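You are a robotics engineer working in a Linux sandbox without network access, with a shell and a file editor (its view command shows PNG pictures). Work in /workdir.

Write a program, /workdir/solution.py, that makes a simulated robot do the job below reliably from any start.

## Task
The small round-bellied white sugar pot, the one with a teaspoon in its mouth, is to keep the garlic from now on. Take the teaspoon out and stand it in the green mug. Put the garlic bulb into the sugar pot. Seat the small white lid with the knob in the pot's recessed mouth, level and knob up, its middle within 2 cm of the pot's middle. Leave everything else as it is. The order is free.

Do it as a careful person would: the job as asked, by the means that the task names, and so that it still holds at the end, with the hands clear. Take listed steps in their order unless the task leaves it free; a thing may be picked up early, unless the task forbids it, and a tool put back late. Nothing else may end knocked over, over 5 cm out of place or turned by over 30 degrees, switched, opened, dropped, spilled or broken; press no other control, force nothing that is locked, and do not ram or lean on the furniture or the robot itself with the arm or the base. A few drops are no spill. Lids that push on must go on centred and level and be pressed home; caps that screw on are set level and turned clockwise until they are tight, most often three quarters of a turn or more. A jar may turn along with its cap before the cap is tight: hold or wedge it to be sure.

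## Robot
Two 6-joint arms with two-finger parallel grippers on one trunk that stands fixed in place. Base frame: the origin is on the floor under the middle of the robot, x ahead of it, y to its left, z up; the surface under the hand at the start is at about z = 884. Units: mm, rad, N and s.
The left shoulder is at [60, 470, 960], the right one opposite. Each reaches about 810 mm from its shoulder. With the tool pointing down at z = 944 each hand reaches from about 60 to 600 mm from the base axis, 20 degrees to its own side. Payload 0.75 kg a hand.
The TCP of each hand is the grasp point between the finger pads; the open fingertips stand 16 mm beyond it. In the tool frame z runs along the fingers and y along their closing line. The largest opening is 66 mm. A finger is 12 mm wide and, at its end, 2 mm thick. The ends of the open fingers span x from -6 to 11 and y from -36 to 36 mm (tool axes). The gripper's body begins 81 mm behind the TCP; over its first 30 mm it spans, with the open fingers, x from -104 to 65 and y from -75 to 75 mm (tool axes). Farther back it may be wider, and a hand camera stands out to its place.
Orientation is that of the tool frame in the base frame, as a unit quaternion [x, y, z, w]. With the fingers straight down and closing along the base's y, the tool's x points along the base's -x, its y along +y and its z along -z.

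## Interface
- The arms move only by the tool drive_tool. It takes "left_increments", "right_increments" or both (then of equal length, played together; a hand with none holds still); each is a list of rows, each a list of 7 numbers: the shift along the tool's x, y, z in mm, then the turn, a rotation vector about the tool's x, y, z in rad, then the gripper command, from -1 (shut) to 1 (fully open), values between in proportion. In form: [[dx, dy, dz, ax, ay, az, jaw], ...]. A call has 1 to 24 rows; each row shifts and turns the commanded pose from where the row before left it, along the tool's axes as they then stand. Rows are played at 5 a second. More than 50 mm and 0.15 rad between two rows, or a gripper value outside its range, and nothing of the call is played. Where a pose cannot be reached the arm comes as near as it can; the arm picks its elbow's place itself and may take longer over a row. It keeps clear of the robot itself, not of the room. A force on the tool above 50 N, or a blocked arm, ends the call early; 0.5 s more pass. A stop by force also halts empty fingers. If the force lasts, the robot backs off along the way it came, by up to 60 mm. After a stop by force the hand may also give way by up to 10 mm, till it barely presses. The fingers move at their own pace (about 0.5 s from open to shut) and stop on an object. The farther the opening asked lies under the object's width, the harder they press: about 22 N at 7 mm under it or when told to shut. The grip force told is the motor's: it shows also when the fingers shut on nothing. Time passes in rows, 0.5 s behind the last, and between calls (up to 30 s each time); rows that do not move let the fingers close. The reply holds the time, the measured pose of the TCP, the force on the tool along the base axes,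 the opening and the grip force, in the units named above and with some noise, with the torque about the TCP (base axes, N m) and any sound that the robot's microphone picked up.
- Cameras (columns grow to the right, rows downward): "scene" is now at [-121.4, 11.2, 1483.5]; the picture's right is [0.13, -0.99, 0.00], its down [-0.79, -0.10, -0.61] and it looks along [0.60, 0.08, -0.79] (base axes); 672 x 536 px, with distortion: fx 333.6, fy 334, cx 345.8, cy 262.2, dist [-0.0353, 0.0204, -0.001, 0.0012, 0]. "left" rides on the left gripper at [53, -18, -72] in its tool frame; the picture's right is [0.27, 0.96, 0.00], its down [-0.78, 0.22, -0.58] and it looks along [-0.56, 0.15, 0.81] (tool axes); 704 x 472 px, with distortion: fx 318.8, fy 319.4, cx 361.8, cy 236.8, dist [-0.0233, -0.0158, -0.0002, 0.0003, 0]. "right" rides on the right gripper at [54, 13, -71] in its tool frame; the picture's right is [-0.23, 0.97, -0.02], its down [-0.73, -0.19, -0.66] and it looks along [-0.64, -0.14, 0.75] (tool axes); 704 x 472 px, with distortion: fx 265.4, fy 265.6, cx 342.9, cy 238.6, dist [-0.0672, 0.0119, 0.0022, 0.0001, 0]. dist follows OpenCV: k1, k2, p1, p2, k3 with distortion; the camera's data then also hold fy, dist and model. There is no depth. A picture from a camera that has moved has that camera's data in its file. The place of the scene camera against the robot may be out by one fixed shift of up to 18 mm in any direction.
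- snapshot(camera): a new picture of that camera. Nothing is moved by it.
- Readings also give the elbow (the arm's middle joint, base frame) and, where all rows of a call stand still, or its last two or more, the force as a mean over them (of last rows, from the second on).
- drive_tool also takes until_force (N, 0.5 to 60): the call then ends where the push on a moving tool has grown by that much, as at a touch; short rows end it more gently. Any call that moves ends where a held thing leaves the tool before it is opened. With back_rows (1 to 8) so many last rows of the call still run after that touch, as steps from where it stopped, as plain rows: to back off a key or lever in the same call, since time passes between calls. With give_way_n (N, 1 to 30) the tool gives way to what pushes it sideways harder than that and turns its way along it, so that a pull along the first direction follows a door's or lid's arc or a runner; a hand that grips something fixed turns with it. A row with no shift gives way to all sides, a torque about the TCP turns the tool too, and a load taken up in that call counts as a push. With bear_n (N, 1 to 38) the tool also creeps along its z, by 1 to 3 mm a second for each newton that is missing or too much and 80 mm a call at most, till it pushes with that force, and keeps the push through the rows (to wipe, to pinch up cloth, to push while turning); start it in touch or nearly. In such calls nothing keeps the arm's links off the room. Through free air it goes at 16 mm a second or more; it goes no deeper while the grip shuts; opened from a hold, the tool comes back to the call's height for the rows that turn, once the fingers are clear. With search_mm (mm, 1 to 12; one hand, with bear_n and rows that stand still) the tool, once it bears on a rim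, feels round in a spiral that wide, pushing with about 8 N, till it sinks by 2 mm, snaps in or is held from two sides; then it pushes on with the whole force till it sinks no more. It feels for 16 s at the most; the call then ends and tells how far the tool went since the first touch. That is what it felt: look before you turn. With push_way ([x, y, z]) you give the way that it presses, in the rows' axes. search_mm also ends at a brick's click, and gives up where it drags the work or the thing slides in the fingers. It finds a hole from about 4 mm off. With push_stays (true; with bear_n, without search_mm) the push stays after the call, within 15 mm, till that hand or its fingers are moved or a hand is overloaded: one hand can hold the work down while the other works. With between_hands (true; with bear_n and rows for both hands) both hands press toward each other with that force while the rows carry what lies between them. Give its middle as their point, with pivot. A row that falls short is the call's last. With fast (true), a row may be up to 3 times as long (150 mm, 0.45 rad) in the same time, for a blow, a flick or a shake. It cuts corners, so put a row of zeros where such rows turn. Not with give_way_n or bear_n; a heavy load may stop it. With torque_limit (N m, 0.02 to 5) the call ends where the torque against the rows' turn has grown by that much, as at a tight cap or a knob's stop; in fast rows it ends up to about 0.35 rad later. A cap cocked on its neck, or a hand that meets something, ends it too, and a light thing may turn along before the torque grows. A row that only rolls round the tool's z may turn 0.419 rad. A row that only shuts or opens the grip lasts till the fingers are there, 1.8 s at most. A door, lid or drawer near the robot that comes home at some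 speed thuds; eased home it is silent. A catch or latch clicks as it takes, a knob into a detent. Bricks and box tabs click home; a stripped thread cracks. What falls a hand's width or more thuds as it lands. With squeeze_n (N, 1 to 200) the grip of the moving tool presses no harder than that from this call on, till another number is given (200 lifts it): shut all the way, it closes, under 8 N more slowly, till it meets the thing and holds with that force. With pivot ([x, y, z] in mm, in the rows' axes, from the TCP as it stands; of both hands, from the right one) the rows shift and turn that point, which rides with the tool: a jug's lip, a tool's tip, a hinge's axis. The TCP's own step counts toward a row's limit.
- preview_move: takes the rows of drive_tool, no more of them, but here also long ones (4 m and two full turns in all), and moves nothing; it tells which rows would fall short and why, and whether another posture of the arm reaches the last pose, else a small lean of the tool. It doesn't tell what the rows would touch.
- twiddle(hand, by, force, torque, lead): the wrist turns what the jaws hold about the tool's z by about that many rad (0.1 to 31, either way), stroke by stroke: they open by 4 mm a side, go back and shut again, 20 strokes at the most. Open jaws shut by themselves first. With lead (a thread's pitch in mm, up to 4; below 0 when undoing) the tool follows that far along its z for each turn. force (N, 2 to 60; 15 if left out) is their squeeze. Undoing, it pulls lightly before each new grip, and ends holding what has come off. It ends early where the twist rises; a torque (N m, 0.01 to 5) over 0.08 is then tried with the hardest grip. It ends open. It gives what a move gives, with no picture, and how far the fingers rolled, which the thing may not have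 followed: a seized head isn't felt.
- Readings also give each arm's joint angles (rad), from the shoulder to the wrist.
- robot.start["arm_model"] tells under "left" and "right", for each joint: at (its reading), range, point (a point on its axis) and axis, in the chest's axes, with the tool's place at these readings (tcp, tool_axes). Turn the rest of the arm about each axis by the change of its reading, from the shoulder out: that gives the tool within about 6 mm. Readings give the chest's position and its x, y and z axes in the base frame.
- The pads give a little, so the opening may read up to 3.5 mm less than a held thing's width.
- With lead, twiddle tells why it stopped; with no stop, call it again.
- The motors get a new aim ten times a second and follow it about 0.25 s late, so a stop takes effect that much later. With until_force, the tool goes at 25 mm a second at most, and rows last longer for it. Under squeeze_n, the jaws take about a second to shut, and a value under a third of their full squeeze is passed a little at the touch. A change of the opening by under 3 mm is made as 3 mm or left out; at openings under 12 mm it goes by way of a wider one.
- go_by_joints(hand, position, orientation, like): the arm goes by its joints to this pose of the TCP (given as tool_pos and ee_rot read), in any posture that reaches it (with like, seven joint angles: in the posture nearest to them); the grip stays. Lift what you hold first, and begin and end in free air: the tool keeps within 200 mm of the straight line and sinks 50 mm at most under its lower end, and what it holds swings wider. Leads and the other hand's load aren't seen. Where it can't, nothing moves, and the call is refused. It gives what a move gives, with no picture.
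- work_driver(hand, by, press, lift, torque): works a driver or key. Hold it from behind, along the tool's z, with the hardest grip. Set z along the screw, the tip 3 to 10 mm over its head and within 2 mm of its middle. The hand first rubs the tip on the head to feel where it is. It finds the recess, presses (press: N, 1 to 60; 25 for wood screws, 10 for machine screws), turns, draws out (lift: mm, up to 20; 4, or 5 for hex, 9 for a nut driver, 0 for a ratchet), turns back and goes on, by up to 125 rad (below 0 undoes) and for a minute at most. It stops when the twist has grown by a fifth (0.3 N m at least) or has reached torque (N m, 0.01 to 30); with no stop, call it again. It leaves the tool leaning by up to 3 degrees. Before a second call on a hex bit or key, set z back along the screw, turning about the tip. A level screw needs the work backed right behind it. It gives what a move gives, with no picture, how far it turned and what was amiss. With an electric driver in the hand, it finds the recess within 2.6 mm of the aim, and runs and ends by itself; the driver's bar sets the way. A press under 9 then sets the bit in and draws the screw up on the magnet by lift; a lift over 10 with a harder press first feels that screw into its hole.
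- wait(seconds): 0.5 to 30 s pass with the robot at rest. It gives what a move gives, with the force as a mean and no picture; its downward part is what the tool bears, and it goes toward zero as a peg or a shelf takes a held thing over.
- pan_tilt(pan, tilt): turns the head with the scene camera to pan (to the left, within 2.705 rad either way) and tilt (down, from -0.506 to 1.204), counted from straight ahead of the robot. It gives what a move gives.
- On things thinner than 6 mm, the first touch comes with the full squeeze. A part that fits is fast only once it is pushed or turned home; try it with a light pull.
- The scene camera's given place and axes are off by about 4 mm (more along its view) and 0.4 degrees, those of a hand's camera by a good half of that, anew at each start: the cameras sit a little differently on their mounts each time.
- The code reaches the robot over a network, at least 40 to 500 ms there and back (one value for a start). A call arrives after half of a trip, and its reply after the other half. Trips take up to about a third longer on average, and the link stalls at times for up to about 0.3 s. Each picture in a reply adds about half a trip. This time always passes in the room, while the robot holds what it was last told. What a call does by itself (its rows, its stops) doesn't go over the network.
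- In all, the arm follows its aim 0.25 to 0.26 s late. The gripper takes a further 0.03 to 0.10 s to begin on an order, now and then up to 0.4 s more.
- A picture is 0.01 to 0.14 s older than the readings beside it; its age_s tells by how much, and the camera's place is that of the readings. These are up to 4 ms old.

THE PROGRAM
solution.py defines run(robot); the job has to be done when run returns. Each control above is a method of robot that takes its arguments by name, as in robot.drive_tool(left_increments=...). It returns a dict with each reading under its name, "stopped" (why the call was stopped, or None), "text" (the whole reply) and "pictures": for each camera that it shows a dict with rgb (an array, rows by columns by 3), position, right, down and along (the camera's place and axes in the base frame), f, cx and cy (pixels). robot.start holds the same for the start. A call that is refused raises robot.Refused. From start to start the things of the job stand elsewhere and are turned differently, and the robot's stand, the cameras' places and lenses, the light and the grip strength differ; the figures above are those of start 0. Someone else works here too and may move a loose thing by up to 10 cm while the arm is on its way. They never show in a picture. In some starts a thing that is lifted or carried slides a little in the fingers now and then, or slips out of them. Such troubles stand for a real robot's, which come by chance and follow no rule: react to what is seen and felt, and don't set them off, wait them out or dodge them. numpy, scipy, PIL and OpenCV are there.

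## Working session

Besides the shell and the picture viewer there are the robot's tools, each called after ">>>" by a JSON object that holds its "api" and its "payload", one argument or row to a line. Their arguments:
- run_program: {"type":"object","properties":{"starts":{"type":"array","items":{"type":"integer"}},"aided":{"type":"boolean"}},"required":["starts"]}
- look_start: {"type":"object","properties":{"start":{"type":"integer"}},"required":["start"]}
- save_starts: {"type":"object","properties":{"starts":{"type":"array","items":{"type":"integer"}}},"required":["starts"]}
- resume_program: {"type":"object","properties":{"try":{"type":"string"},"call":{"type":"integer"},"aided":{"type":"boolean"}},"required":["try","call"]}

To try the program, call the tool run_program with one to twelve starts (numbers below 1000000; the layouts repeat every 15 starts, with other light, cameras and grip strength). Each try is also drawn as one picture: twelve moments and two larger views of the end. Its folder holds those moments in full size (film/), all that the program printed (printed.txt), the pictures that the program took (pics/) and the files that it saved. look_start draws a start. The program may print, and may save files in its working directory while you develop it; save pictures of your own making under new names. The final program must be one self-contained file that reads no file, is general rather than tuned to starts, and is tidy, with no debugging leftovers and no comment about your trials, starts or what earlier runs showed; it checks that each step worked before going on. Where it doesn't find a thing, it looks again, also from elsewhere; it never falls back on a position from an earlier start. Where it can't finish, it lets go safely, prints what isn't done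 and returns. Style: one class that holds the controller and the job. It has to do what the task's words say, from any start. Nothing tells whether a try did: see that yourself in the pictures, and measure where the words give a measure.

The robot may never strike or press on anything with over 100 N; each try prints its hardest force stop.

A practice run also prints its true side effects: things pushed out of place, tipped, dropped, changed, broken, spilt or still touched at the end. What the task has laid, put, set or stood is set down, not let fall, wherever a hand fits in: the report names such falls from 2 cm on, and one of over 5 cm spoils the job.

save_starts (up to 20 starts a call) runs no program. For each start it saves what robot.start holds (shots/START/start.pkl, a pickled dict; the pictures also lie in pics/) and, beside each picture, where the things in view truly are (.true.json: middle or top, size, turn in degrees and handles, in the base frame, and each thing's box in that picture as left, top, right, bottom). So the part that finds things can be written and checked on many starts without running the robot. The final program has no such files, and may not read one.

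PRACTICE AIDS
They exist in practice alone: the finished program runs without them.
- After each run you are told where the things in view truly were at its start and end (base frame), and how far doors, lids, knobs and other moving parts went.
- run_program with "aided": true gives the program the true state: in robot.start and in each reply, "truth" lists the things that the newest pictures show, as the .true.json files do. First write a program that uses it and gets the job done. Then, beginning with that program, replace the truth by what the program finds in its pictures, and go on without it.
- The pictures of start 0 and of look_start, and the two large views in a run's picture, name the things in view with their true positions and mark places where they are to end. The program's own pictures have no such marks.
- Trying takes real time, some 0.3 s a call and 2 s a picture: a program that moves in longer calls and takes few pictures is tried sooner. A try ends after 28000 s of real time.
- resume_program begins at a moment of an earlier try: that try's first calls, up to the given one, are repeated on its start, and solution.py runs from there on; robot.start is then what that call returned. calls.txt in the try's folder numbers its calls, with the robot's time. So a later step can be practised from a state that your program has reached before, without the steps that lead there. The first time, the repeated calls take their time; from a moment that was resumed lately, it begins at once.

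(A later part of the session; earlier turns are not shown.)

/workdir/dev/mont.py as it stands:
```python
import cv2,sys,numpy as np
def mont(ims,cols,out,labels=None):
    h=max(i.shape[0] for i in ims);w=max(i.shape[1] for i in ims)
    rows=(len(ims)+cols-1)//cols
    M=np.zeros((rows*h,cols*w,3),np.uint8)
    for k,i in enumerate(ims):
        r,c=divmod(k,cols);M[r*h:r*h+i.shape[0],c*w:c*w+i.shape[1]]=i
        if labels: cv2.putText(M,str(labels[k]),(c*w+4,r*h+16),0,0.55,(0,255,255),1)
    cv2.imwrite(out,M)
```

View /workdir/dev/m0.png

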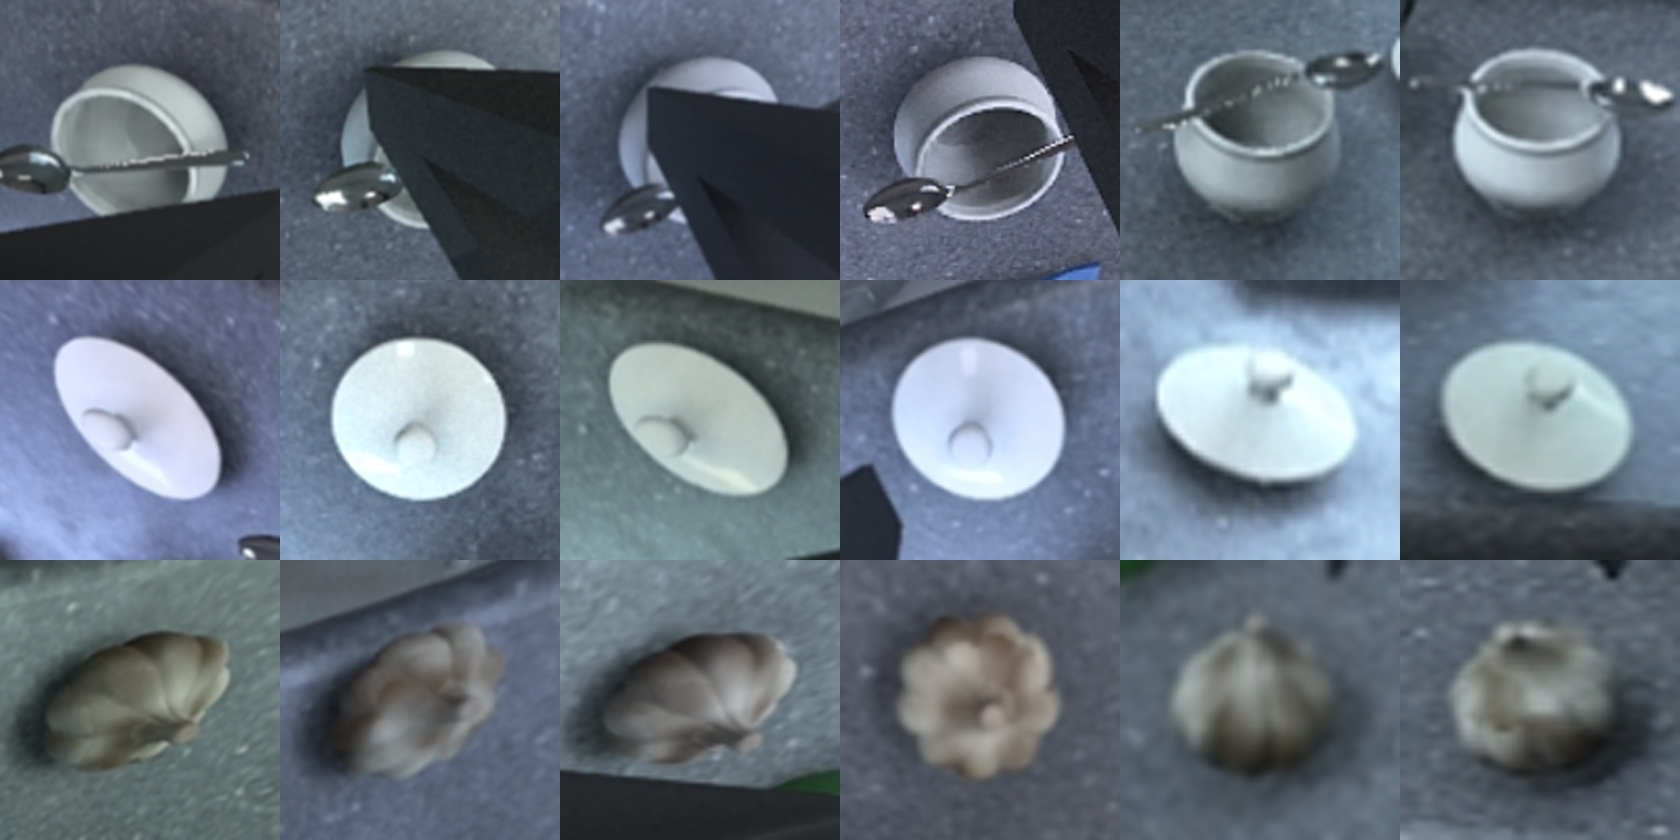

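```bash
cd /workdir && cat > dev/kin0.py <<'E'
import pickle,numpy as np
from scipy.spatial.transform import Rotation as Rot
np.set_printoptions(precision=3,suppress=True,linewidth=160)
for s in [0,3]:
  d=pickle.load(open(f'shots/{s}/start.pkl','rb'))
  for h in ['left','right']:
    m=d['arm_model'][h];at=np.array(m['at']);P=np.array(m['point']);A=np.array(m['axis'])
    R=np.eye(3);t=np.zeros(3)
    print(h)
    for i in range(7):
        if i==2: continue
        print(i,R@P[i]+t,R@A[i])
        r=Rot.from_rotvec(A[i]/np.linalg.norm(A[i])*(0-at[i])).as_matrix()
        t=R@(P[i]-r@P[i])+t;R=R@r
    print(R@m['tcp']+t,(R@np.array(m['tool_axes']).T).T.tolist().__repr__()[:0],(R@np.array(m['tool_axes']).T).T.ravel())
    if s: break
for s in range(20):
  d=pickle.load(open(f'shots/{s}/start.pkl','rb'));o=[]
  for h in ['left','right']:
    R=Rot.from_quat(d[h+'_ee_rot']).as_matrix();p=d['pictures'][h]
    o+= [np.round(R.T@(p['position']-d[h+'_tool_pos'])),np.round(R.T@p['along'],2),p['dist'][:2]]
  print(s,*o)
E
python3 dev/kin0.py
```

```text
left
0 [ 60. 470. -48.] [ 0.  0. -1.]
1 [ 60. 470.   0.] [-0.  1.  0.]
3 [119.575 469.98  300.013] [-0.  1. -0.]
4 [119.593 470.002 500.021] [ 0. -0. -1.]
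5 [119.588 470.045 599.989] [-0.  1. -0.]
6 [119.56  470.018 704.697] [ 0. -0. -1.]
[119.543 470.073 799.704]  [ 1.    -0.001  0.001  0.001  1.    -0.    -0.001  0.     1.   ]
right
0 [  60.  -470.   -48.1] [0. 0. 1.]
1 [  60. -470.   -0.] [-0.  1.  0.]
3 [ 119.556 -469.962  299.977] [-0.  1. -0.]
4 [ 119.524 -469.997  500.003] [0. 0. 1.]
5 [ 119.545 -469.97   599.974] [ 0.  1. -0.]
6 [ 119.529 -469.975  704.686] [0. 0. 1.]
[ 119.495 -469.979  799.697]  [ 1.     0.001  0.001 -0.001  1.    -0.    -0.001  0.     1.   ]
left
0 [ 60.  470.  -48.1] [ 0.  0. -1.]
1 [ 60. 470.   0.] [-0.  1.  0.]
3 [119.52  470.023 300.033] [-0.  1.  0.]
4 [119.565 469.958 499.999] [ 0. -0. -1.]
5 [119.558 469.975 600.046] [ 0.  1. -0.]
6 [119.508 470.042 704.75 ] [ 0. -0. -1.]
[119.447 470.003 799.753]  [ 1.    -0.001  0.001  0.001  1.    -0.    -0.001  0.     1.   ]
0 [ 52. -18. -73.] [-0.56  0.15  0.81] [-0.023 -0.016] [ 54.  13. -70.] [-0.64 -0.14  0.75] [-0.067  0.012]
1 [ 46. -14. -74.] [-0.55  0.13  0.82] [-0.039 -0.005] [ 47.  13. -71.] [-0.64 -0.1   0.76] [-0.046 -0.002]
2 [ 46. -17. -70.] [-0.63  0.17  0.75] [-0.075  0.011] [ 54.  14. -69.] [-0.6  -0.12  0.79] [-0.055  0.027]
3 [ 53. -13. -71.] [-0.6   0.09  0.79] [-0.076  0.029] [ 52.  10. -69.] [-0.54 -0.16  0.83] [-0.084  0.028]
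4 [ 57. -11. -76.] [-0.59  0.2   0.78] [-0.029  0.019] [ 52.  12. -71.] [-0.58 -0.13  0.8 ] [-0.097  0.038]
5 [ 50. -19. -72.] [-0.57  0.16  0.81] [-0.079  0.017] [ 48.   9. -70.] [-0.59 -0.12  0.8 ] [-0.046 -0.012]
6 [ 47. -13. -75.] [-0.53  0.12  0.84] [-0.074  0.021] [ 47.   9. -71.] [-0.59 -0.18  0.78] [-0.05  -0.005]
7 [ 45. -12. -70.] [-0.53  0.08  0.84] [-0.076  0.03 ] [ 47.  11. -71.] [-0.5  -0.19  0.85] [-0.06 -0.  ]
8 [ 52. -14. -70.] [-0.58  0.17  0.79] [-0.047  0.011] [ 50.  15. -72.] [-0.55 -0.12  0.83] [-0.047  0.025]
9 [ 54.  -9. -75.] [-0.61  0.17  0.77] [-0.097  0.014] [ 48.  17. -74.] [-0.59 -0.16  0.79] [-0.053  0.014]
10 [ 57. -12. -76.] [-0.51  0.2   0.84] [-0.066  0.015] [ 46.  16. -68.] [-0.65 -0.14  0.75] [-0.097  0.045]
11 [ 54. -15. -75.] [-0.63  0.21  0.75] [-0.044  0.011] [ 46.  12. -69.] [-0.61 -0.21  0.77] [-0.03  -0.007]
12 [ 54. -12. -71.] [-0.58  0.12  0.81] [-0.042  0.015] [ 47.  17. -73.] [-0.53 -0.15  0.84] [-0.045  0.025]
13 [ 47.  -7. -72.] [-0.58  0.11  0.81] [-0.044  0.015] [ 50.  13. -74.] [-0.6  -0.2   0.77] [-0.095  0.011]
14 [ 47. -16. -73.] [-0.5   0.15  0.85] [-0.088  0.013] [ 54.  14. -73.] [-0.56 -0.2   0.81] [-0.1   0.03]
15 [ 53. -17. -75.] [-0.65  0.12  0.75] [-0.05   0.011] [ 49.  10. -69.] [-0.65 -0.13  0.75] [-0.091  0.013]
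16 [ 47. -17. -70.] [-0.57  0.1   0.82] [-0.068  0.005] [ 50.  11. -69.] [-0.6  -0.22  0.77] [-0.074  0.019]
17 [ 48. -10. -74.] [-0.6   0.13  0.79] [-0.095  0.021] [ 48.  11. -69.] [-0.55 -0.18  0.82] [-0.097  0.022]
18 [ 44. -14. -72.] [-0.63  0.17  0.76] [-0.029  0.009] [ 49.  14. -69.] [-0.6  -0.22  0.77] [-0.095  0.031]
19 [ 46.  -7. -70.] [-0.62  0.21  0.76] [-0.03   0.018] [ 54.  13. -69.] [-0.57 -0.11  0.81] [-0.069  0.01 ]
```

```bash
cd /workdir && cat > dev/base.py <<'E'
import pickle, time
import numpy as np, cv2
from scipy.spatial.transform import Rotation as Rot
np.set_printoptions(precision=1,suppress=True,linewidth=170)
def Rz(a): return Rot.from_rotvec([0,0,a]).as_matrix()
def Ry(a): return Rot.from_rotvec([0,a,0]).as_matrix()
def Rx(a): return Rot.from_rotvec([a,0,0]).as_matrix()
SH={'left':np.array([60,470,960.]),'right':np.array([60,-470,960.])}
SG={'left':-1,'right':1}
LO=np.array([-3.054,-1.815,0.035,-3.054,-1.83,-3.054]);HI=np.array([3.054,1.22,3.106,3.054,2.199,3.054])
L1=np.hypot(59.55,300);A1=np.arctan2(59.55,300);L2=300.;L3=199.7
def fk(h,q):
    s=SG[h];R=Rz(s*q[0])@Ry(q[1]);p=SH[h]+R@[59.55,0,300];R=R@Ry(q[2]);p=p+R[:,2]*L2
    R=R@Rz(s*q[3])@Ry(q[4])@Rz(s*q[5]);return p+R[:,2]*L3,R
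def ik(h,p,R):
    s=SG[h];w=p-R[:,2]*L3-SH[h];d=np.linalg.norm(w)
    if d>L1+L2-1: return None
    az=np.arctan2(w[1],w[0]);e=np.arccos((d*d-L1*L1-L2*L2)/(2*L1*L2))
    q1=np.arctan2(np.hypot(w[0],w[1]),w[2])-np.arctan2(L2*np.sin(e),L1+L2*np.cos(e))-A1;q2=e+A1
    M=(Rz(az)@Ry(q1+q2)).T@R
    q=np.array([s*az,q1,q2,s*np.arctan2(M[1,2],M[0,2]),np.arccos(np.clip(M[2,2],-1,1)),s*np.arctan2(M[2,1],-M[2,0])])
    return q if np.all(q>LO) and np.all(q<HI) else None
def lean(az,t,roll=0):
    """tool leaning by t toward azimuth az; roll 0: camera under"""
    return Rz(az)@Ry(np.pi-t)@Rz(roll)
rad=np.radians
class B:
    def __init__(s,robot):
        s.robot=robot;s.r=robot.start;s.log=[];s.T={};s.note(s.r,'start')
        s.cmd={h:s.pose(h) for h in SH};s.jaw={h:1. for h in SH}
    def note(s,r,tag):
        s.r=r if 'left_tool_pos' in r else {**s.r,**r}
        for t in r.get('truth',[]) or []:
            if isinstance(t,dict) and ('centre' in t or t['name'] not in s.T): s.T[t['name']]=t
        s.log.append((tag,r))
    def pose(s,h): return np.array(s.r[h+'_tool_pos']),Rot.from_quat(s.r[h+'_ee_rot']).as_matrix()
    def q(s,h): return np.delete(s.r[h+'_joint angles'],2)
    def play(s,h,poses,**kw):
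        rows=[];p,R=s.cmd[h]
        for p2,R2 in poses:
            rows.append([*map(float,R.T@(p2-p)),*map(float,Rot.from_matrix(R.T@R2).as_rotvec()),s.jaw[h]]);p,R=p2,R2
        for i in range(0,len(rows),24):
            r=s.robot.drive_tool(**{h+'_increments':rows[i:i+24]},**kw);s.note(r,'drive')
            if r['stopped']: print('STOP',r['stopped']);s.cmd[h]=s.pose(h);return r
        s.cmd[h]=(p,R);return r
    def line(s,h,p2,R2=None,step=30,**kw):
        p,R=s.cmd[h];R2=R if R2 is None else R2;p2=np.array(p2,float);w=Rot.from_matrix(R.T@R2).as_rotvec()
        n=max(1,int(np.ceil(max(np.linalg.norm(p2-p)/step,np.linalg.norm(w)/0.13))))
        return s.play(h,[(p+(p2-p)*k/n,R@Rot.from_rotvec(w*k/n).as_matrix()) for k in range(1,n+1)],**kw)
    def joint(s,h,p2,R2):
        q1=ik(h,*s.cmd[h]);q2=ik(h,np.array(p2,float),R2)
        if q1 is None: q1=s.q(h)
        if q2 is None: print('no ik',p2);return None
        n=1
        while True:
            P=[fk(h,q1+(q2-q1)*k/n) for k in range(n+1)]
            if all(np.linalg.norm(a[0]-b[0])<35 and Rot.from_matrix(a[1].T@b[1]).magnitude()<0.135 for a,b in zip(P,P[1:])): break
            n+=1
        return s.play(h,P[1:])
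    def snap(s,c,tag=''):
        r=s.robot.snapshot(camera=c);s.note(r,'snap '+tag);return r['pictures'][c]
    def rep(s,h,tag=''):
        p,R=s.pose(h);c,Rc=s.cmd[h]
        print(tag,h,'t',s.r['t'],'p',p,'err',p-c,'rot',np.degrees(Rot.from_matrix(R@Rc.T).as_rotvec()),'F',s.r[h+'_ft_force'],'gap',s.r[h+'_finger_gap'],s.r[h+'_gripper_force'])
    def save(s): pickle.dump(s.log,open('log.pkl','wb'))
E
cat > dev/e1.py <<'E'
def run(robot):
    b=B(robot)
    print(type(robot.start['truth']), [m for m in dir(robot) if not m.startswith('_')])
    h='left'
    p,R=b.cmd[h]
    for k in range(3):
        r=b.line(h,p);b.rep(h,'zero')
    print(r['text'],r.keys(),r['pictures'].keys())
    for d in [[0,0,30],[0,0,0],[0,0,-30],[0,0,0],[30,0,0],[0,0,0],[0,30,0],[0,0,0],[2,0,0],[4,0,0],[6,0,0],[8,0,0],[6,0,0],[4,0,0],[2,0,0],[0,0,0],[0,0,2],[0,0,4],[0,0,6],[0,0,8],[0,0,10],[0,0,8],[0,0,6],[0,0,4],[0,0,2],[0,0,0],[100,-50,-50],[100,-50,-50],[100,-50,-50]]:
        b.line(h,p+d);b.rep(h,str(d))
    r=robot.snapshot(camera='left');print(r['text'],r.keys())
    r=robot.pan_tilt(pan=0,tilt=0.8);print(r.keys(),r['pictures'].keys())
    b.save()
E
cat dev/base.py dev/e1.py > solution.py
```

```text
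(no output)
```

>>> {"api": "run_program", "payload": {
  "starts": [0],
  "aided": true
}}

```text
start 0: the program ran to its end; ended at 32 s after 34 calls; force stops 0; side effects: none; picture: runs/002_start0/film.png
truly, at the start (base frame, mm): teaspoon middle [390.0, 27.0, 953.0], turned -73.0 degrees; garlic bulb middle [349.0, 197.0, 909.0], turned -63.0 degrees; sugar bowl middle [390.0, 26.0, 916.0], turned -73.0 degrees; sugar bowl lid middle [360.0, -178.0, 902.0], turned 7.0 degrees; mug middle [484.0, 171.0, 930.0], turned 84.0 degrees; dial middle [532.0, -191.0, 931.0], turned to 0.0 degrees (shut 0.0, open 355.0); kitchen timer middle [532.0, -191.0, 901.0], turned -123.0 degrees; right hot plate heat dial middle [638.0, 297.0, 926.0], turned to 210.0 degrees (shut 210.0, open 0.0)
truly, at the end (base frame, mm): teaspoon middle [390.0, 27.0, 953.0], turned -73.0 degrees; garlic bulb middle [349.0, 197.0, 909.0], turned -63.0 degrees; sugar bowl middle [390.0, 26.0, 916.0], turned -73.0 degrees; sugar bowl lid middle [360.0, -178.0, 902.0], turned 7.0 degrees; mug middle [484.0, 171.0, 930.0], turned 84.0 degrees; dial middle [532.0, -191.0, 931.0], turned to 0.0 degrees (shut 0.0, open 355.0); right hot plate heat dial middle [638.0, 297.0, 926.0], turned to 210.0 degrees (shut 210.0, open 0.0); kitchen timer middle [532.0, -191.0, 901.0], turned -123.0 degrees; dish cloth middle [706.0, 6.0, 887.0], its own corners [[568.0, 120.0, 889.0], [590.0, -123.0, 887.0], [835.0, -103.0, 887.0], [814.0, 139.0, 888.0]], 100% lying open
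truly, parts that move: dial turns from 0 (shut) to 355 (open) degrees: 0 at the start, 0 to 0 on the way, 0 at the end; right hot plate heat dial turns from 210 (shut) to 0 (open) degrees: 210 at the start, 210 to 210 on the way, 210 at the end
r [0.  0.9 1.8] rot [-0.2 -0.1  0.1] F [-4.4, 4.8, -5.3] gap 66.0 0.1
[4, 0, 0] left t 15.5 p [ 305.9  188.  1166.7] err [1.3 0.4 1.8] rot [-0.2 -0.1  0. ] F [2.7, -3.0, 4.3] gap 66.0 0.1
[2, 0, 0] left t 16.4 p [ 304.1  187.2 1165. ] err [ 1.5 -0.4  0.1] rot [0.  0.1 0. ] F [8.7, -8.1, 10.8] gap 66.0 0.1
[0, 0, 0] left t 17.3 p [ 303.5  187.2 1163.7] err [ 2.9 -0.4 -1.2] rot [0.2 0.3 0. ] F [10.1, -10.1, 11.5] gap 66.0 0.1
[0, 0, 2] left t 18.2 p [ 302.8  186.6 1163.7] err [ 2.2 -1.  -3.2] rot [0.2 0.3 0. ] F [-1.3, 1.7, -6.1] gap 66.0 0.0
[0, 0, 4] left t 19.1 p [ 301.9  187.5 1165.3] err [ 1.3 -0.1 -3.6] rot [0.3 0.3 0. ] F [-5.4, 6.7, -12.0] gap 66.0 0.0
[0, 0, 6] left t 20.0 p [ 301.5  187.7 1168. ] err [ 0.9  0.1 -2.9] rot [0.2 0.3 0. ] F [-7.0, 8.5, -13.8] gap 66.0 0.1
[0, 0, 8] left t 21.0 p [ 300.9  188.4 1172.9] err [0.3 0.8 0. ] rot [0.  0.1 0. ] F [-8.4, 10.3, -13.0] gap 66.0 0.1
[0, 0, 10] left t 21.9 p [ 300.6  189.  1174.3] err [ 0.   1.4 -0.6] rot [0.  0.1 0. ] F [-8.3, 11.9, -15.0] gap 66.0 0.0
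[0, 0, 8] left t 22.8 p [ 300.6  189.  1174.4] err [0.  1.4 1.5] rot [-0.   0.1 -0.1] F [-3.6, 5.2, -4.3] gap 66.0 0.2
[0, 0, 6] left t 23.7 p [ 300.8  188.1 1172.8] err [0.2 0.5 1.9] rot [-0.   0.1 -0.1] F [5.9, -5.6, 10.9] gap 66.0 0.0
[0, 0, 4] left t 24.6 p [ 301.   187.4 1170.5] err [ 0.4 -0.2  1.6] rot [-0.   0.1 -0.1] F [7.2, -6.9, 12.0] gap 66.0 0.1
[0, 0, 2] left t 25.5 p [ 301.6  186.8 1166.4] err [ 1.  -0.8 -0.5] rot [ 0.1  0.2 -0.1] F [8.3, -9.9, 12.3] gap 66.0 0.0
[0, 0, 0] left t 26.4 p [ 301.9  186.3 1163.6] err [ 1.3 -1.3 -1.3] rot [ 0.2  0.3 -0.1] F [7.9, -9.5, 11.2] gap 66.0 0.1
[100, -50, -50] left t 28.1 p [ 398.9  138.5 1117.1] err [-1.7  0.9  2.2] rot [-0.1 -0.   0.1] F [-18.9, 17.4, -17.1] gap 66.0 0.0
[100, -50, -50] left t 29.1 p [ 399.5  138.2 1116.8] err [-1.1  0.6  1.9] rot [-0.1 -0.   0.1] F [-20.0, 18.5, -17.6] gap 66.0 0.1
[100, -50, -50] left t 30.0 p [ 399.5  138.2 1116.8] err [-1.1  0.6  1.9] rot [-0.1 -0.   0.1] F [-20.8, 18.9, -18.3] gap 66.0 0.1
taken dict_keys(['stopped', 'text', 'taken', 'truth', 'pictures'])
dict_keys(['stopped', 'text', 't', 'left_tool_pos', 'left_ee_rot', 'left_ft_force', 'left_torque', 'left_finger_gap', 'left_gripper_force', 'left_joint angles', 'left_elbow', 'right_tool_pos', 'right_ee_rot', 'right_ft_force', 'right_torque', 'right_finger_gap', 'right_gripper_force', 'right_joint angles', 'right_elbow', 'chest position', 'chest axes', 'head pan, tilt', 'truth', 'pictures']) dict_keys([])
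```

```bash
cd /workdir && ls runs/* && head -c 4500 runs/002_start0/printed.txt; head -5 runs/002_start0/calls.txt | cut -c1-200; ls runs/002_start0/pics | head
```

```text
calls.txt
film
film.png
log.pkl
pics
printed.txt
solution.py
<class 'list'> ['Refused', 'start']
zero left t 0.8 p [ 300.6  187.6 1164.9] err [0. 0. 0.] rot [0. 0. 0.] F [3.0, -4.7, 6.2] gap 66.0 0.0
zero left t 1.8 p [ 300.6  187.6 1164.9] err [0. 0. 0.] rot [0. 0. 0.] F [3.4, -4.6, 6.6] gap 66.0 0.0
zero left t 2.7 p [ 300.6  187.6 1164.9] err [0. 0. 0.] rot [0. 0. 0.] F [2.8, -4.4, 6.6] gap 66.0 0.0
t: 2.7
left_tool_pos: [300.6, 187.6, 1164.9]
left_ee_rot: [0.001, 1.0, 0.004, -0.003]
left_ft_force: [2.8, -4.4, 6.6]
left_mean force: [3.02, -4.9, 6.29]
left_torque: [0.25, 0.07, 0.02]
left_finger_gap: 66.0
left_gripper_force: 0.0
left_joint angles: [0.864, 0.124, 0.0, 1.056, 0.0, 1.974, 0.862]
left_elbow: [122.1, 397.2, 1249.9]
right_tool_pos: [278.4, -83.4, 1132.6]
right_ee_rot: [0.0, 1.0, -0.007, -0.003]
right_ft_force: [3.7, 5.5, 5.1]
right_mean force: [3.75, 5.95, 5.85]
right_torque: [-0.23, 0.22, 0.02]
right_finger_gap: 66.0
right_gripper_force: 0.0
right_joint angles: [1.056, 0.4, 0.0, 0.763, 0.0, 1.995, 1.056]
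right_elbow: [143.9, -319.8, 1212.8]
left joints allow a turn about the tool's z of: [3.84, -2.094]
chest position: [0.0, 0.1, 960.0]
chest axes: [[1.0, 0.0, 0.0], [0.0, 1.0, 0.0], [0.0, 0.0, 1.0]]
head pan, tilt: [0.129, 0.918] dict_keys(['stopped', 'text', 't', 'left_tool_pos', 'left_ee_rot', 'left_ft_force', 'left_mean force', 'left_torque', 'left_finger_gap', 'left_gripper_force', 'left_joint angles', 'left_elbow', 'right_tool_pos', 'right_ee_rot', 'right_ft_force', 'right_mean force', 'right_torque', 'right_finger_gap', 'right_gripper_force', 'right_joint angles', 'right_elbow', "left joints allow a turn about the tool's z of", 'chest position', 'chest axes', 'head pan, tilt', 'truth', 'pictures']) dict_keys([])
[0, 0, 30] left t 3.6 p [ 299.5  189.1 1196.2] err [-1.1  1.5  1.3] rot [-0.2 -0.1  0. ] F [-11.9, 13.1, -16.6] gap 66.0 0.1
[0, 0, 0] left t 4.5 p [ 304.   184.4 1160.4] err [ 3.4 -3.2 -4.5] rot [0.8 0.7 0. ] F [12.4, -16.1, 13.9] gap 66.0 0.0
[0, 0, -30] left t 5.4 p [ 304.1  184.7 1130.6] err [ 3.5 -2.9 -4.3] rot [0.8 0.7 0.1] F [11.1, -14.5, 11.1] gap 66.0 0.1
[0, 0, 0] left t 6.3 p [ 299.6  189.8 1165.4] err [-1.   2.2  0.5] rot [-0.3 -0.2  0.1] F [-9.4, 12.9, -15.3] gap 66.0 0.1
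[30, 0, 0] left t 7.3 p [ 328.2  189.2 1166.5] err [-2.4  1.6  1.6] rot [-0.2 -0.1  0.1] F [-12.9, 12.2, -16.4] gap 66.0 0.1
[0, 0, 0] left t 8.2 p [ 304.6  185.4 1160. ] err [ 4.  -2.2 -4.9] rot [0.7 0.8 0. ] F [12.6, -13.4, 14.4] gap 66.0 0.1
[0, 30, 0] left t 9.2 p [ 301.9  213.3 1160.7] err [ 1.3 -4.3 -4.2] rot [0.6 0.7 0.1] F [11.2, -12.4, 13.0] gap 66.0 0.0
[0, 0, 0] left t 10.1 p [ 299.2  190.3 1165.7] err [-1.4  2.7  0.8] rot [-0.2 -0.1  0. ] F [-10.6, 12.3, -15.1] gap 66.0 0.1
[2, 0, 0] left t 10.9 p [ 300.1  188.6 1166.3] err [-2.5  1.   1.4] rot [-0.2 -0.1 -0.1] F [-11.1, 11.9, -15.1] gap 66.0 0.0
[4, 0, 0] left t 11.9 p [ 302.2  188.3 1166.5] err [-2.4  0.7  1.6] rot [-0.2 -0.1  0.1] F [-11.3, 11.8, -15.7] gap 66.0 0.1
[6, 0, 0] left t 12.8 p [ 304.6  188.3 1166.7] err [-2.   0.7  1.8] rot [-0.2 -0.1  0.1] F [-11.7, 12.3, -14.9] gap 66.0 0.1
[8, 0, 0] left t 13.7 p [ 306.2  189.  1166.7] err [-2.4  1.4  1.8] rot [-0.2 -0.1  0.1] F [-10.6, 12.4, -16.2] gap 66.0 0.1
[6, 0, 0] left t 14.6 p [ 306.6  188.5 1166.7] err [0.  0.9 1.8] rot [-0.2 -0.1  0.1] F [-4.4, 4.8, -5.3] gap 66.0 0.1
[4, 0, 0] left t 15.5 p [ 305.9  188.  1166.7] err [1.3 0.4 1.8] rot [-0.2 -0.1  0. ] F [2.7, -3.0, 4.3] gap 66.0 0.1
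[2, 0, 0] left t 16.4 p [ 304.1  187.2 1165. ] err [ 1.5 -0.4  0.1] rot [0.  0.1 0. ] F [8.7, -8.1, 10.8] gap 66.0 0.1
[0, 0, 0] left t 17.3 p [ 303.5  187.2 1163.7] err [ 2.9 -0.4 -1.2] rot [0.2 0.3 0. ] F [10.1, -10.1, 11.5] gap 66.0 0.1
[0, 0, 2] left t 18.2 p [ 302.8  186.6 1163.7] err [ 2.2 -1.  -3.2] rot [0.2 0.3 0. ] F [-1.3, 1.7, -6.1] gap 66.0 0.0
[0, 0, 4] left t 19.1 p [ 301.9  187.5 1165.3] err [ 1.3 -0.1 -3.6] rot [0.3 0.3 0. ] F [-5.4, 6.7, -12.0] gap 66.0 0.0
[0, 0, 6] left t 20.0 p [ 301.5  187.7 1168. ] err [ 0.9  0.1 -2.9] rot [0.2 0.3 0. ] F [-7.0, 8.5, -13.8] gap 66.0 0.1
[0, 0, 8] left t 21.0 p [ 300.9  188.4 1172.9] err [0.3 0.8 0. ] rot [0.  0.1 0. ] F [-8.4, 10.3, -13.0] gap 66.0 0.1
[0, 0, 10] left t 21.9 p [ 300.6  189.  1174.3] err [ 0.   1.4 -0.6] rot [0.  0.1 0. ] F [-8.3, 11.9, -15.0] gap 66.0 0.0
[0, 0, 8] left t 22.8 p [ 300.6  189.  1174.4] err [0.  1.4 1.5] rot [-0.   0.1 -0.1] F [-3.6, 5.2, -4.3] gap 66.0 0.2
[0, 0, 6] left t 23.7 p [ 300.8  188.1 1172.8] err [0.2 0.5 1.9] rot [-0.   0.1 -0.1] F [5.9, -5.6, 10.9] gap 66.0 0.0
[0, 0,1 0.8 s drive_tool
2 1.8 s drive_tool
3 2.7 s drive_tool
4 3.6 s drive_tool
5 4.5 s drive_tool
000_left.json
000_left.png
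000_right.json
000_right.png
000_scene.json
000_scene.png
038_left.json
038_left.png
```

```bash
cd /workdir && cat > dev/e2.py <<'E'
def run(robot):
    b=B(robot);T=b.T
    pot=np.array(T['sugar bowl']['centre']);z0=T['sugar bowl']['foot_top_z'][0]
    lid=np.array(T['sugar bowl lid']['centre']);gar=np.array(T['garlic bulb']['centre'])
    park={'left':[300,470,1170],'right':[300,-470,1170]}
    for h in SH: b.joint(h,park[h],lean(0,0))
    b.note(robot.pan_tilt(pan=0,tilt=0.8),'pt');b.snap('scene')
    def view(h,tgt,back,z,t,roll,daz=0,tag=''):
        az=np.arctan2(tgt[1]-SH[h][1],tgt[0]-60)+rad(daz)
        p=np.array([tgt[0]-back*np.cos(az),tgt[1]-back*np.sin(az),z0+z])
        if b.joint(h,p,lean(az,rad(t),rad(roll))) is None: return
        b.rep(h,tag);b.snap(h,tag)
    h='right'
    view(h,lid,40,130,30,0)
    view(h,lid,10,70,40,0,tag='lid')
    view(h,lid,25,45,50,0,tag='lid')
    b.snap('scene')
    view(h,lid,0,130,40,0)
    view(h,pot,60,130,40,0,-20)
    view(h,pot,50,90,50,0,-20,tag='pot')
    view(h,pot,50,150,40,0,0)
    for roll in [60,120,165]: view(h,pot,50,150,35,roll,0)
    view(h,pot,20,115,35,165,0,tag='pot')
    view(h,lid,0,150,35,165,0)
    view(h,lid,0,70,35,165,0,tag='lid')
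    view(h,lid,0,150,35,165,0)
    b.joint(h,park[h],lean(0,0))
    h='left'
    view(h,gar,40,130,30,0)
    view(h,gar,10,80,40,0,tag='gar')
    view(h,gar,25,55,50,0,tag='gar')
    view(h,gar,0,130,40,0)
    view(h,pot,50,130,40,0)
    view(h,pot,10,100,30,0,-20,tag='pot')
    view(h,pot,50,170,40,0,0)
    for roll in [60,120,165]: view(h,pot,50,170,35,roll,0)
    view(h,pot,20,130,30,165,0,tag='pot')
    view(h,gar,0,170,35,165,0)
    view(h,gar,0,85,35,165,0,tag='gar')
    view(h,gar,0,170,35,165,0)
    # look at the left hand with the right
    b.joint(h,[330,130,1080],lean(0,0,rad(90)))
    b.joint('right',[330,-90,1150],lean(rad(90),rad(55),0));b.snap('right','hand')
    b.snap('scene')
    b.jaw['left']=-1.;b.joint(h,[330,130,1080],lean(0,0,0));b.snap('right','hand');b.snap('left','shut')
    b.snap('scene')
    b.save()
E
cat dev/base.py dev/e2.py > solution.py
```

```text
(no output)
```

>>> {"api": "run_program", "payload": {
  "starts": [0],
  "aided": true
}}

```text
start 0: the program ran to its end; ended at 77 s after 66 calls; force stops 0; side effects: none; picture: runs/003_start0/film.png
truly, at the start (base frame, mm): teaspoon middle [390.0, 27.0, 953.0], turned -73.0 degrees; garlic bulb middle [349.0, 197.0, 909.0], turned -63.0 degrees; sugar bowl middle [390.0, 26.0, 916.0], turned -73.0 degrees; sugar bowl lid middle [360.0, -178.0, 902.0], turned 7.0 degrees; mug middle [484.0, 171.0, 930.0], turned 84.0 degrees; dial middle [532.0, -191.0, 931.0], turned to 0.0 degrees (shut 0.0, open 355.0); kitchen timer middle [532.0, -191.0, 901.0], turned -123.0 degrees; right hot plate heat dial middle [638.0, 297.0, 926.0], turned to 210.0 degrees (shut 210.0, open 0.0)
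truly, at the end (base frame, mm): teaspoon middle [390.0, 27.0, 953.0], turned -73.0 degrees; mug top [482.0, 154.0, 891.0], turned 84.0 degrees; garlic bulb middle [349.0, 197.0, 909.0], turned -63.0 degrees; sugar bowl middle [390.0, 26.0, 916.0], turned -73.0 degrees; sugar bowl lid middle [360.0, -178.0, 902.0], turned 7.0 degrees; mug middle [484.0, 171.0, 930.0], turned 84.0 degrees; dial middle [532.0, -191.0, 931.0], turned to 0.0 degrees (shut 0.0, open 355.0); kitchen timer middle [532.0, -191.0, 901.0], turned -123.0 degrees; right hot plate heat dial middle [638.0, 297.0, 926.0], turned to 210.0 degrees (shut 210.0, open 0.0); dish cloth middle [706.0, 6.0, 887.0], its own corners [[568.0, 120.0, 889.0], [590.0, -123.0, 887.0], [835.0, -103.0, 887.0], [814.0, 139.0, 888.0]], 100% lying open
truly, parts that move: dial turns from 0 (shut) to 355 (open) degrees: 0 at the start, 0 to 0 on the way, 0 at the end; right hot plate heat dial turns from 210 (shut) to 0 (open) degrees: 210 at the start, 210 to 210 on the way, 210 at the end; left hot plate heat dial turns from 210 (shut) to 0 (open) degrees: 210 at the start, 210 to 210 on the way, 210 at the end; kitchen scale tare button slides from 0 (shut) to 1 (open) mm: -0 at the start, -0 to -0 on the way, -0 at the end; left unit top drawer slides from 0 (shut) to 371 (open) mm: 0 at the start, 0 to 0 on the way, 0 at the end
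.3 981.7] err [1.3 0.3 7.7] rot [ 0.7 -0.4 -0.5] F [-0.6, 0.1, 3.3] gap 66.0 0.0
 right t 20.0 p [ 360.8  -15.2 1018.2] err [ -1.5   0.4 -15.8] rot [-1.8  0.8 -0.2] F [-0.5, 1.2, -7.5] gap 66.0 0.0
 right t 22.6 p [ 359.6  -16.7 1036.8] err [-2.7 -1.1  2.8] rot [ 0.2 -0.1  0.3] F [-8.3, -12.4, -5.0] gap 66.0 0.1
 right t 25.2 p [ 359.8  -16.5 1037.1] err [-2.5 -0.9  3.1] rot [ 0.2 -0.2  0.5] F [-4.6, -5.7, -0.9] gap 66.0 0.1
 right t 27.4 p [ 360.1  -16.9 1036.8] err [-2.2 -1.3  2.8] rot [-0.  -0.1  0.2] F [-6.4, -9.9, -3.3] gap 66.0 0.1
pot right t 28.8 p [ 376.7    7.  1000.9] err [-2.2 -2.3  1.9] rot [-0.2  0.   0. ] F [-8.9, -14.0, -1.6] gap 66.0 0.0
 right t 31.1 p [ 358.8 -174.7 1029.5] err [-1.2  3.3 -4.5] rot [-0.5  0.7  0.3] F [8.4, 9.7, 3.5] gap 66.0 0.0
lid right t 32.7 p [ 358.4 -176.7  961.3] err [-1.6  1.3  7.3] rot [ 0.5 -0.4 -0. ] F [-0.3, 2.1, 5.5] gap 66.0 0.1
 right t 34.3 p [ 357.4 -177.6 1023.7] err [ -2.6   0.4 -10.3] rot [-0.6  0.9  0.1] F [-0.7, 0.2, -8.4] gap 66.0 0.1
 left t 41.5 p [ 321.4  226.6 1018.7] err [1.5 2.1 4.7] rot [-0.5 -0.2  0.4] F [2.7, -1.8, 6.9] gap 66.0 0.0
gar left t 42.9 p [341.5 203.1 971.2] err [-0.2 -0.8  7.2] rot [-0.3 -0.2 -0.4] F [-1.0, -3.1, 6.5] gap 66.0 0.0
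no ik [330.8 214.2 939. ]
 left t 44.4 p [ 348.3  197.4 1004.2] err [-0.7  0.4 -9.8] rot [ 0.8  1.1 -0.1] F [1.4, 1.1, -9.5] gap 66.0 0.0
 left t 46.2 p [ 358.8   70.5 1015.1] err [-1.4  4.4  1.1] rot [0.2 0.1 0.2] F [-8.1, 12.1, -4.8] gap 66.0 0.2
pot left t 48.0 p [384.8  37.  985.3] err [-2.3  1.4  1.3] rot [-0.1  0.1  0. ] F [-12.4, 12.6, -4.0] gap 66.0 0.1
 left t 49.6 p [ 361.3   64.5 1044.1] err [ 1.1 -1.6 -9.9] rot [ 1.2  1.  -0.2] F [10.1, -12.6, 4.0] gap 66.0 0.0
 left t 52.2 p [ 358.7   68.5 1054.1] err [-1.5  2.4  0.1] rot [-0.1  0.2  0.4] F [-9.4, 11.4, -6.2] gap 66.0 0.0
 left t 54.8 p [ 358.6   67.8 1055. ] err [-1.6  1.7  1. ] rot [-0.   0.3  0.3] F [-4.4, 6.7, -0.1] gap 66.0 0.0
 left t 57.1 p [ 358.9   67.9 1055.1] err [-1.3  1.8  1.1] rot [0.  0.1 0.2] F [-2.7, 4.2, -0.5] gap 66.0 0.0
pot left t 58.5 p [ 375.8   45.3 1014.2] err [-2.3  3.2  0.2] rot [-0.1 -0.1  0.1] F [-9.8, 13.0, -5.8] gap 66.0 0.1
 left t 60.5 p [ 349.1  193.7 1049.8] err [ 0.1 -3.3 -4.2] rot [ 0.6  0.8 -0.1] F [8.6, -9.0, 5.3] gap 66.0 0.0
gar left t 62.1 p [348.3 195.8 976.3] err [-0.7 -1.2  7.3] rot [-0.4 -0.3  0.2] F [2.0, -1.8, 6.3] gap 66.0 0.1
 left t 63.7 p [ 347.8  197.2 1043.2] err [ -1.2   0.2 -10.8] rot [0.7 1.  0. ] F [-0.9, -0.9, -8.3] gap 66.0 0.0
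```

```bash
cd /workdir && cat > dev/lg.py <<'E'
import pickle,numpy as np,cv2,sys
sys.path.insert(0,'/workdir/dev')
from mont import mont
def pics(run):
    L=pickle.load(open(f'/workdir/runs/{run}/log.pkl','rb'));out=[];last=None
    for tag,r in L:
        if 'left_tool_pos' in r: last=r
        for c,p in r['pictures'].items(): out.append(dict(tag=tag,cam=c,pic=p,r=last,truth=r.get('truth')))
    return out
def bgr(p): return np.ascontiguousarray(p['rgb'][:,:,::-1])
E
python3 -c "
import sys;sys.path.insert(0,'dev')
from lg import *
P=pics('003_start0')
print([(i,p['cam'][0],p['tag'][5:]) for i,p in enumerate(P)])
S=[(i,p) for i,p in enumerate(P) if p['tag'][5:] in('lid','pot','gar')]
mont([bgr(p['pic']) for i,p in S],3,'dev/m0.png',[f'{i} {p[\"cam\"]}' for i,p in S])
"
```

```text
[(0, 's', ''), (1, 'r', ''), (2, 'l', ''), (3, 's', ''), (4, 'r', ''), (5, 'r', 'lid'), (6, 's', ''), (7, 'r', ''), (8, 'r', ''), (9, 'r', 'pot'), (10, 'r', ''), (11, 'r', ''), (12, 'r', ''), (13, 'r', ''), (14, 'r', 'pot'), (15, 'r', ''), (16, 'r', 'lid'), (17, 'r', ''), (18, 'l', ''), (19, 'l', 'gar'), (20, 'l', ''), (21, 'l', ''), (22, 'l', 'pot'), (23, 'l', ''), (24, 'l', ''), (25, 'l', ''), (26, 'l', ''), (27, 'l', 'pot'), (28, 'l', ''), (29, 'l', 'gar'), (30, 'l', ''), (31, 'r', 'hand'), (32, 's', ''), (33, 'r', 'hand'), (34, 'l', 'shut'), (35, 's', '')]
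```

View /workdir/dev/m0.png

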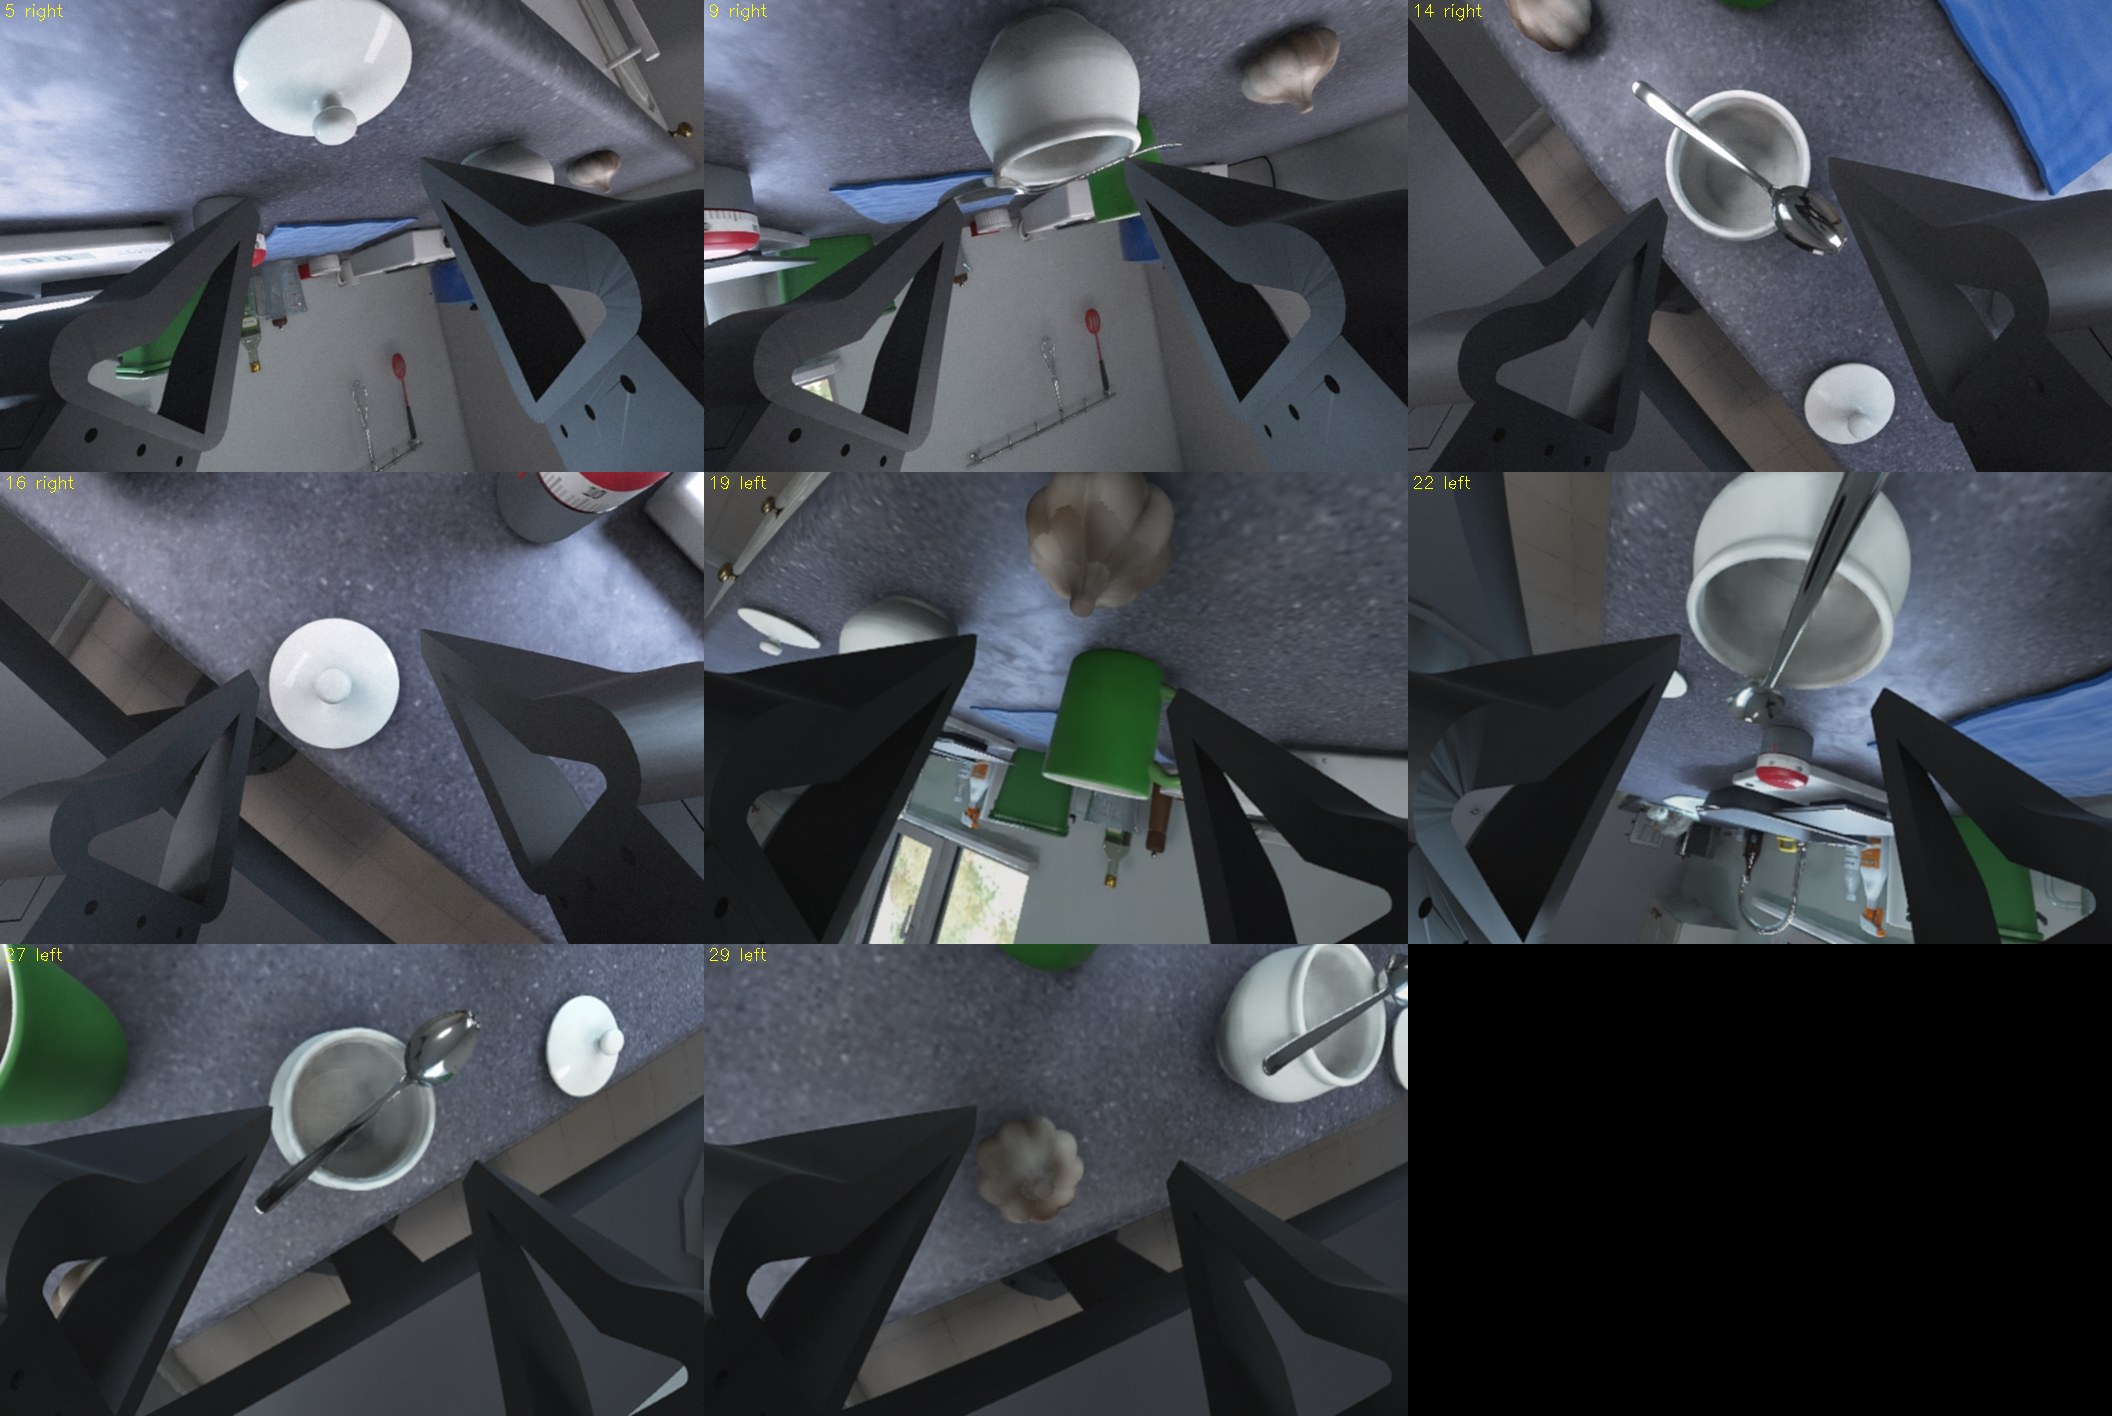

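```bash
cd /workdir && python3 -c "
import sys;sys.path.insert(0,'dev')
from lg import *
P=pics('003_start0')
z=lambda i:cv2.resize(bgr(P[i]['pic'])[60:296,100:452],None,fx=2,fy=2,interpolation=cv2.INTER_CUBIC)
g=lambda im:np.uint8(255*(im/255.)**0.6)
mont([g(bgr(P[31]['pic'])),g(bgr(P[33]['pic'])),g(bgr(P[34]['pic'])),g(z(32)),g(z(35)),z(3)],3,'dev/m0.png')
"
```

```text
(no output)
```

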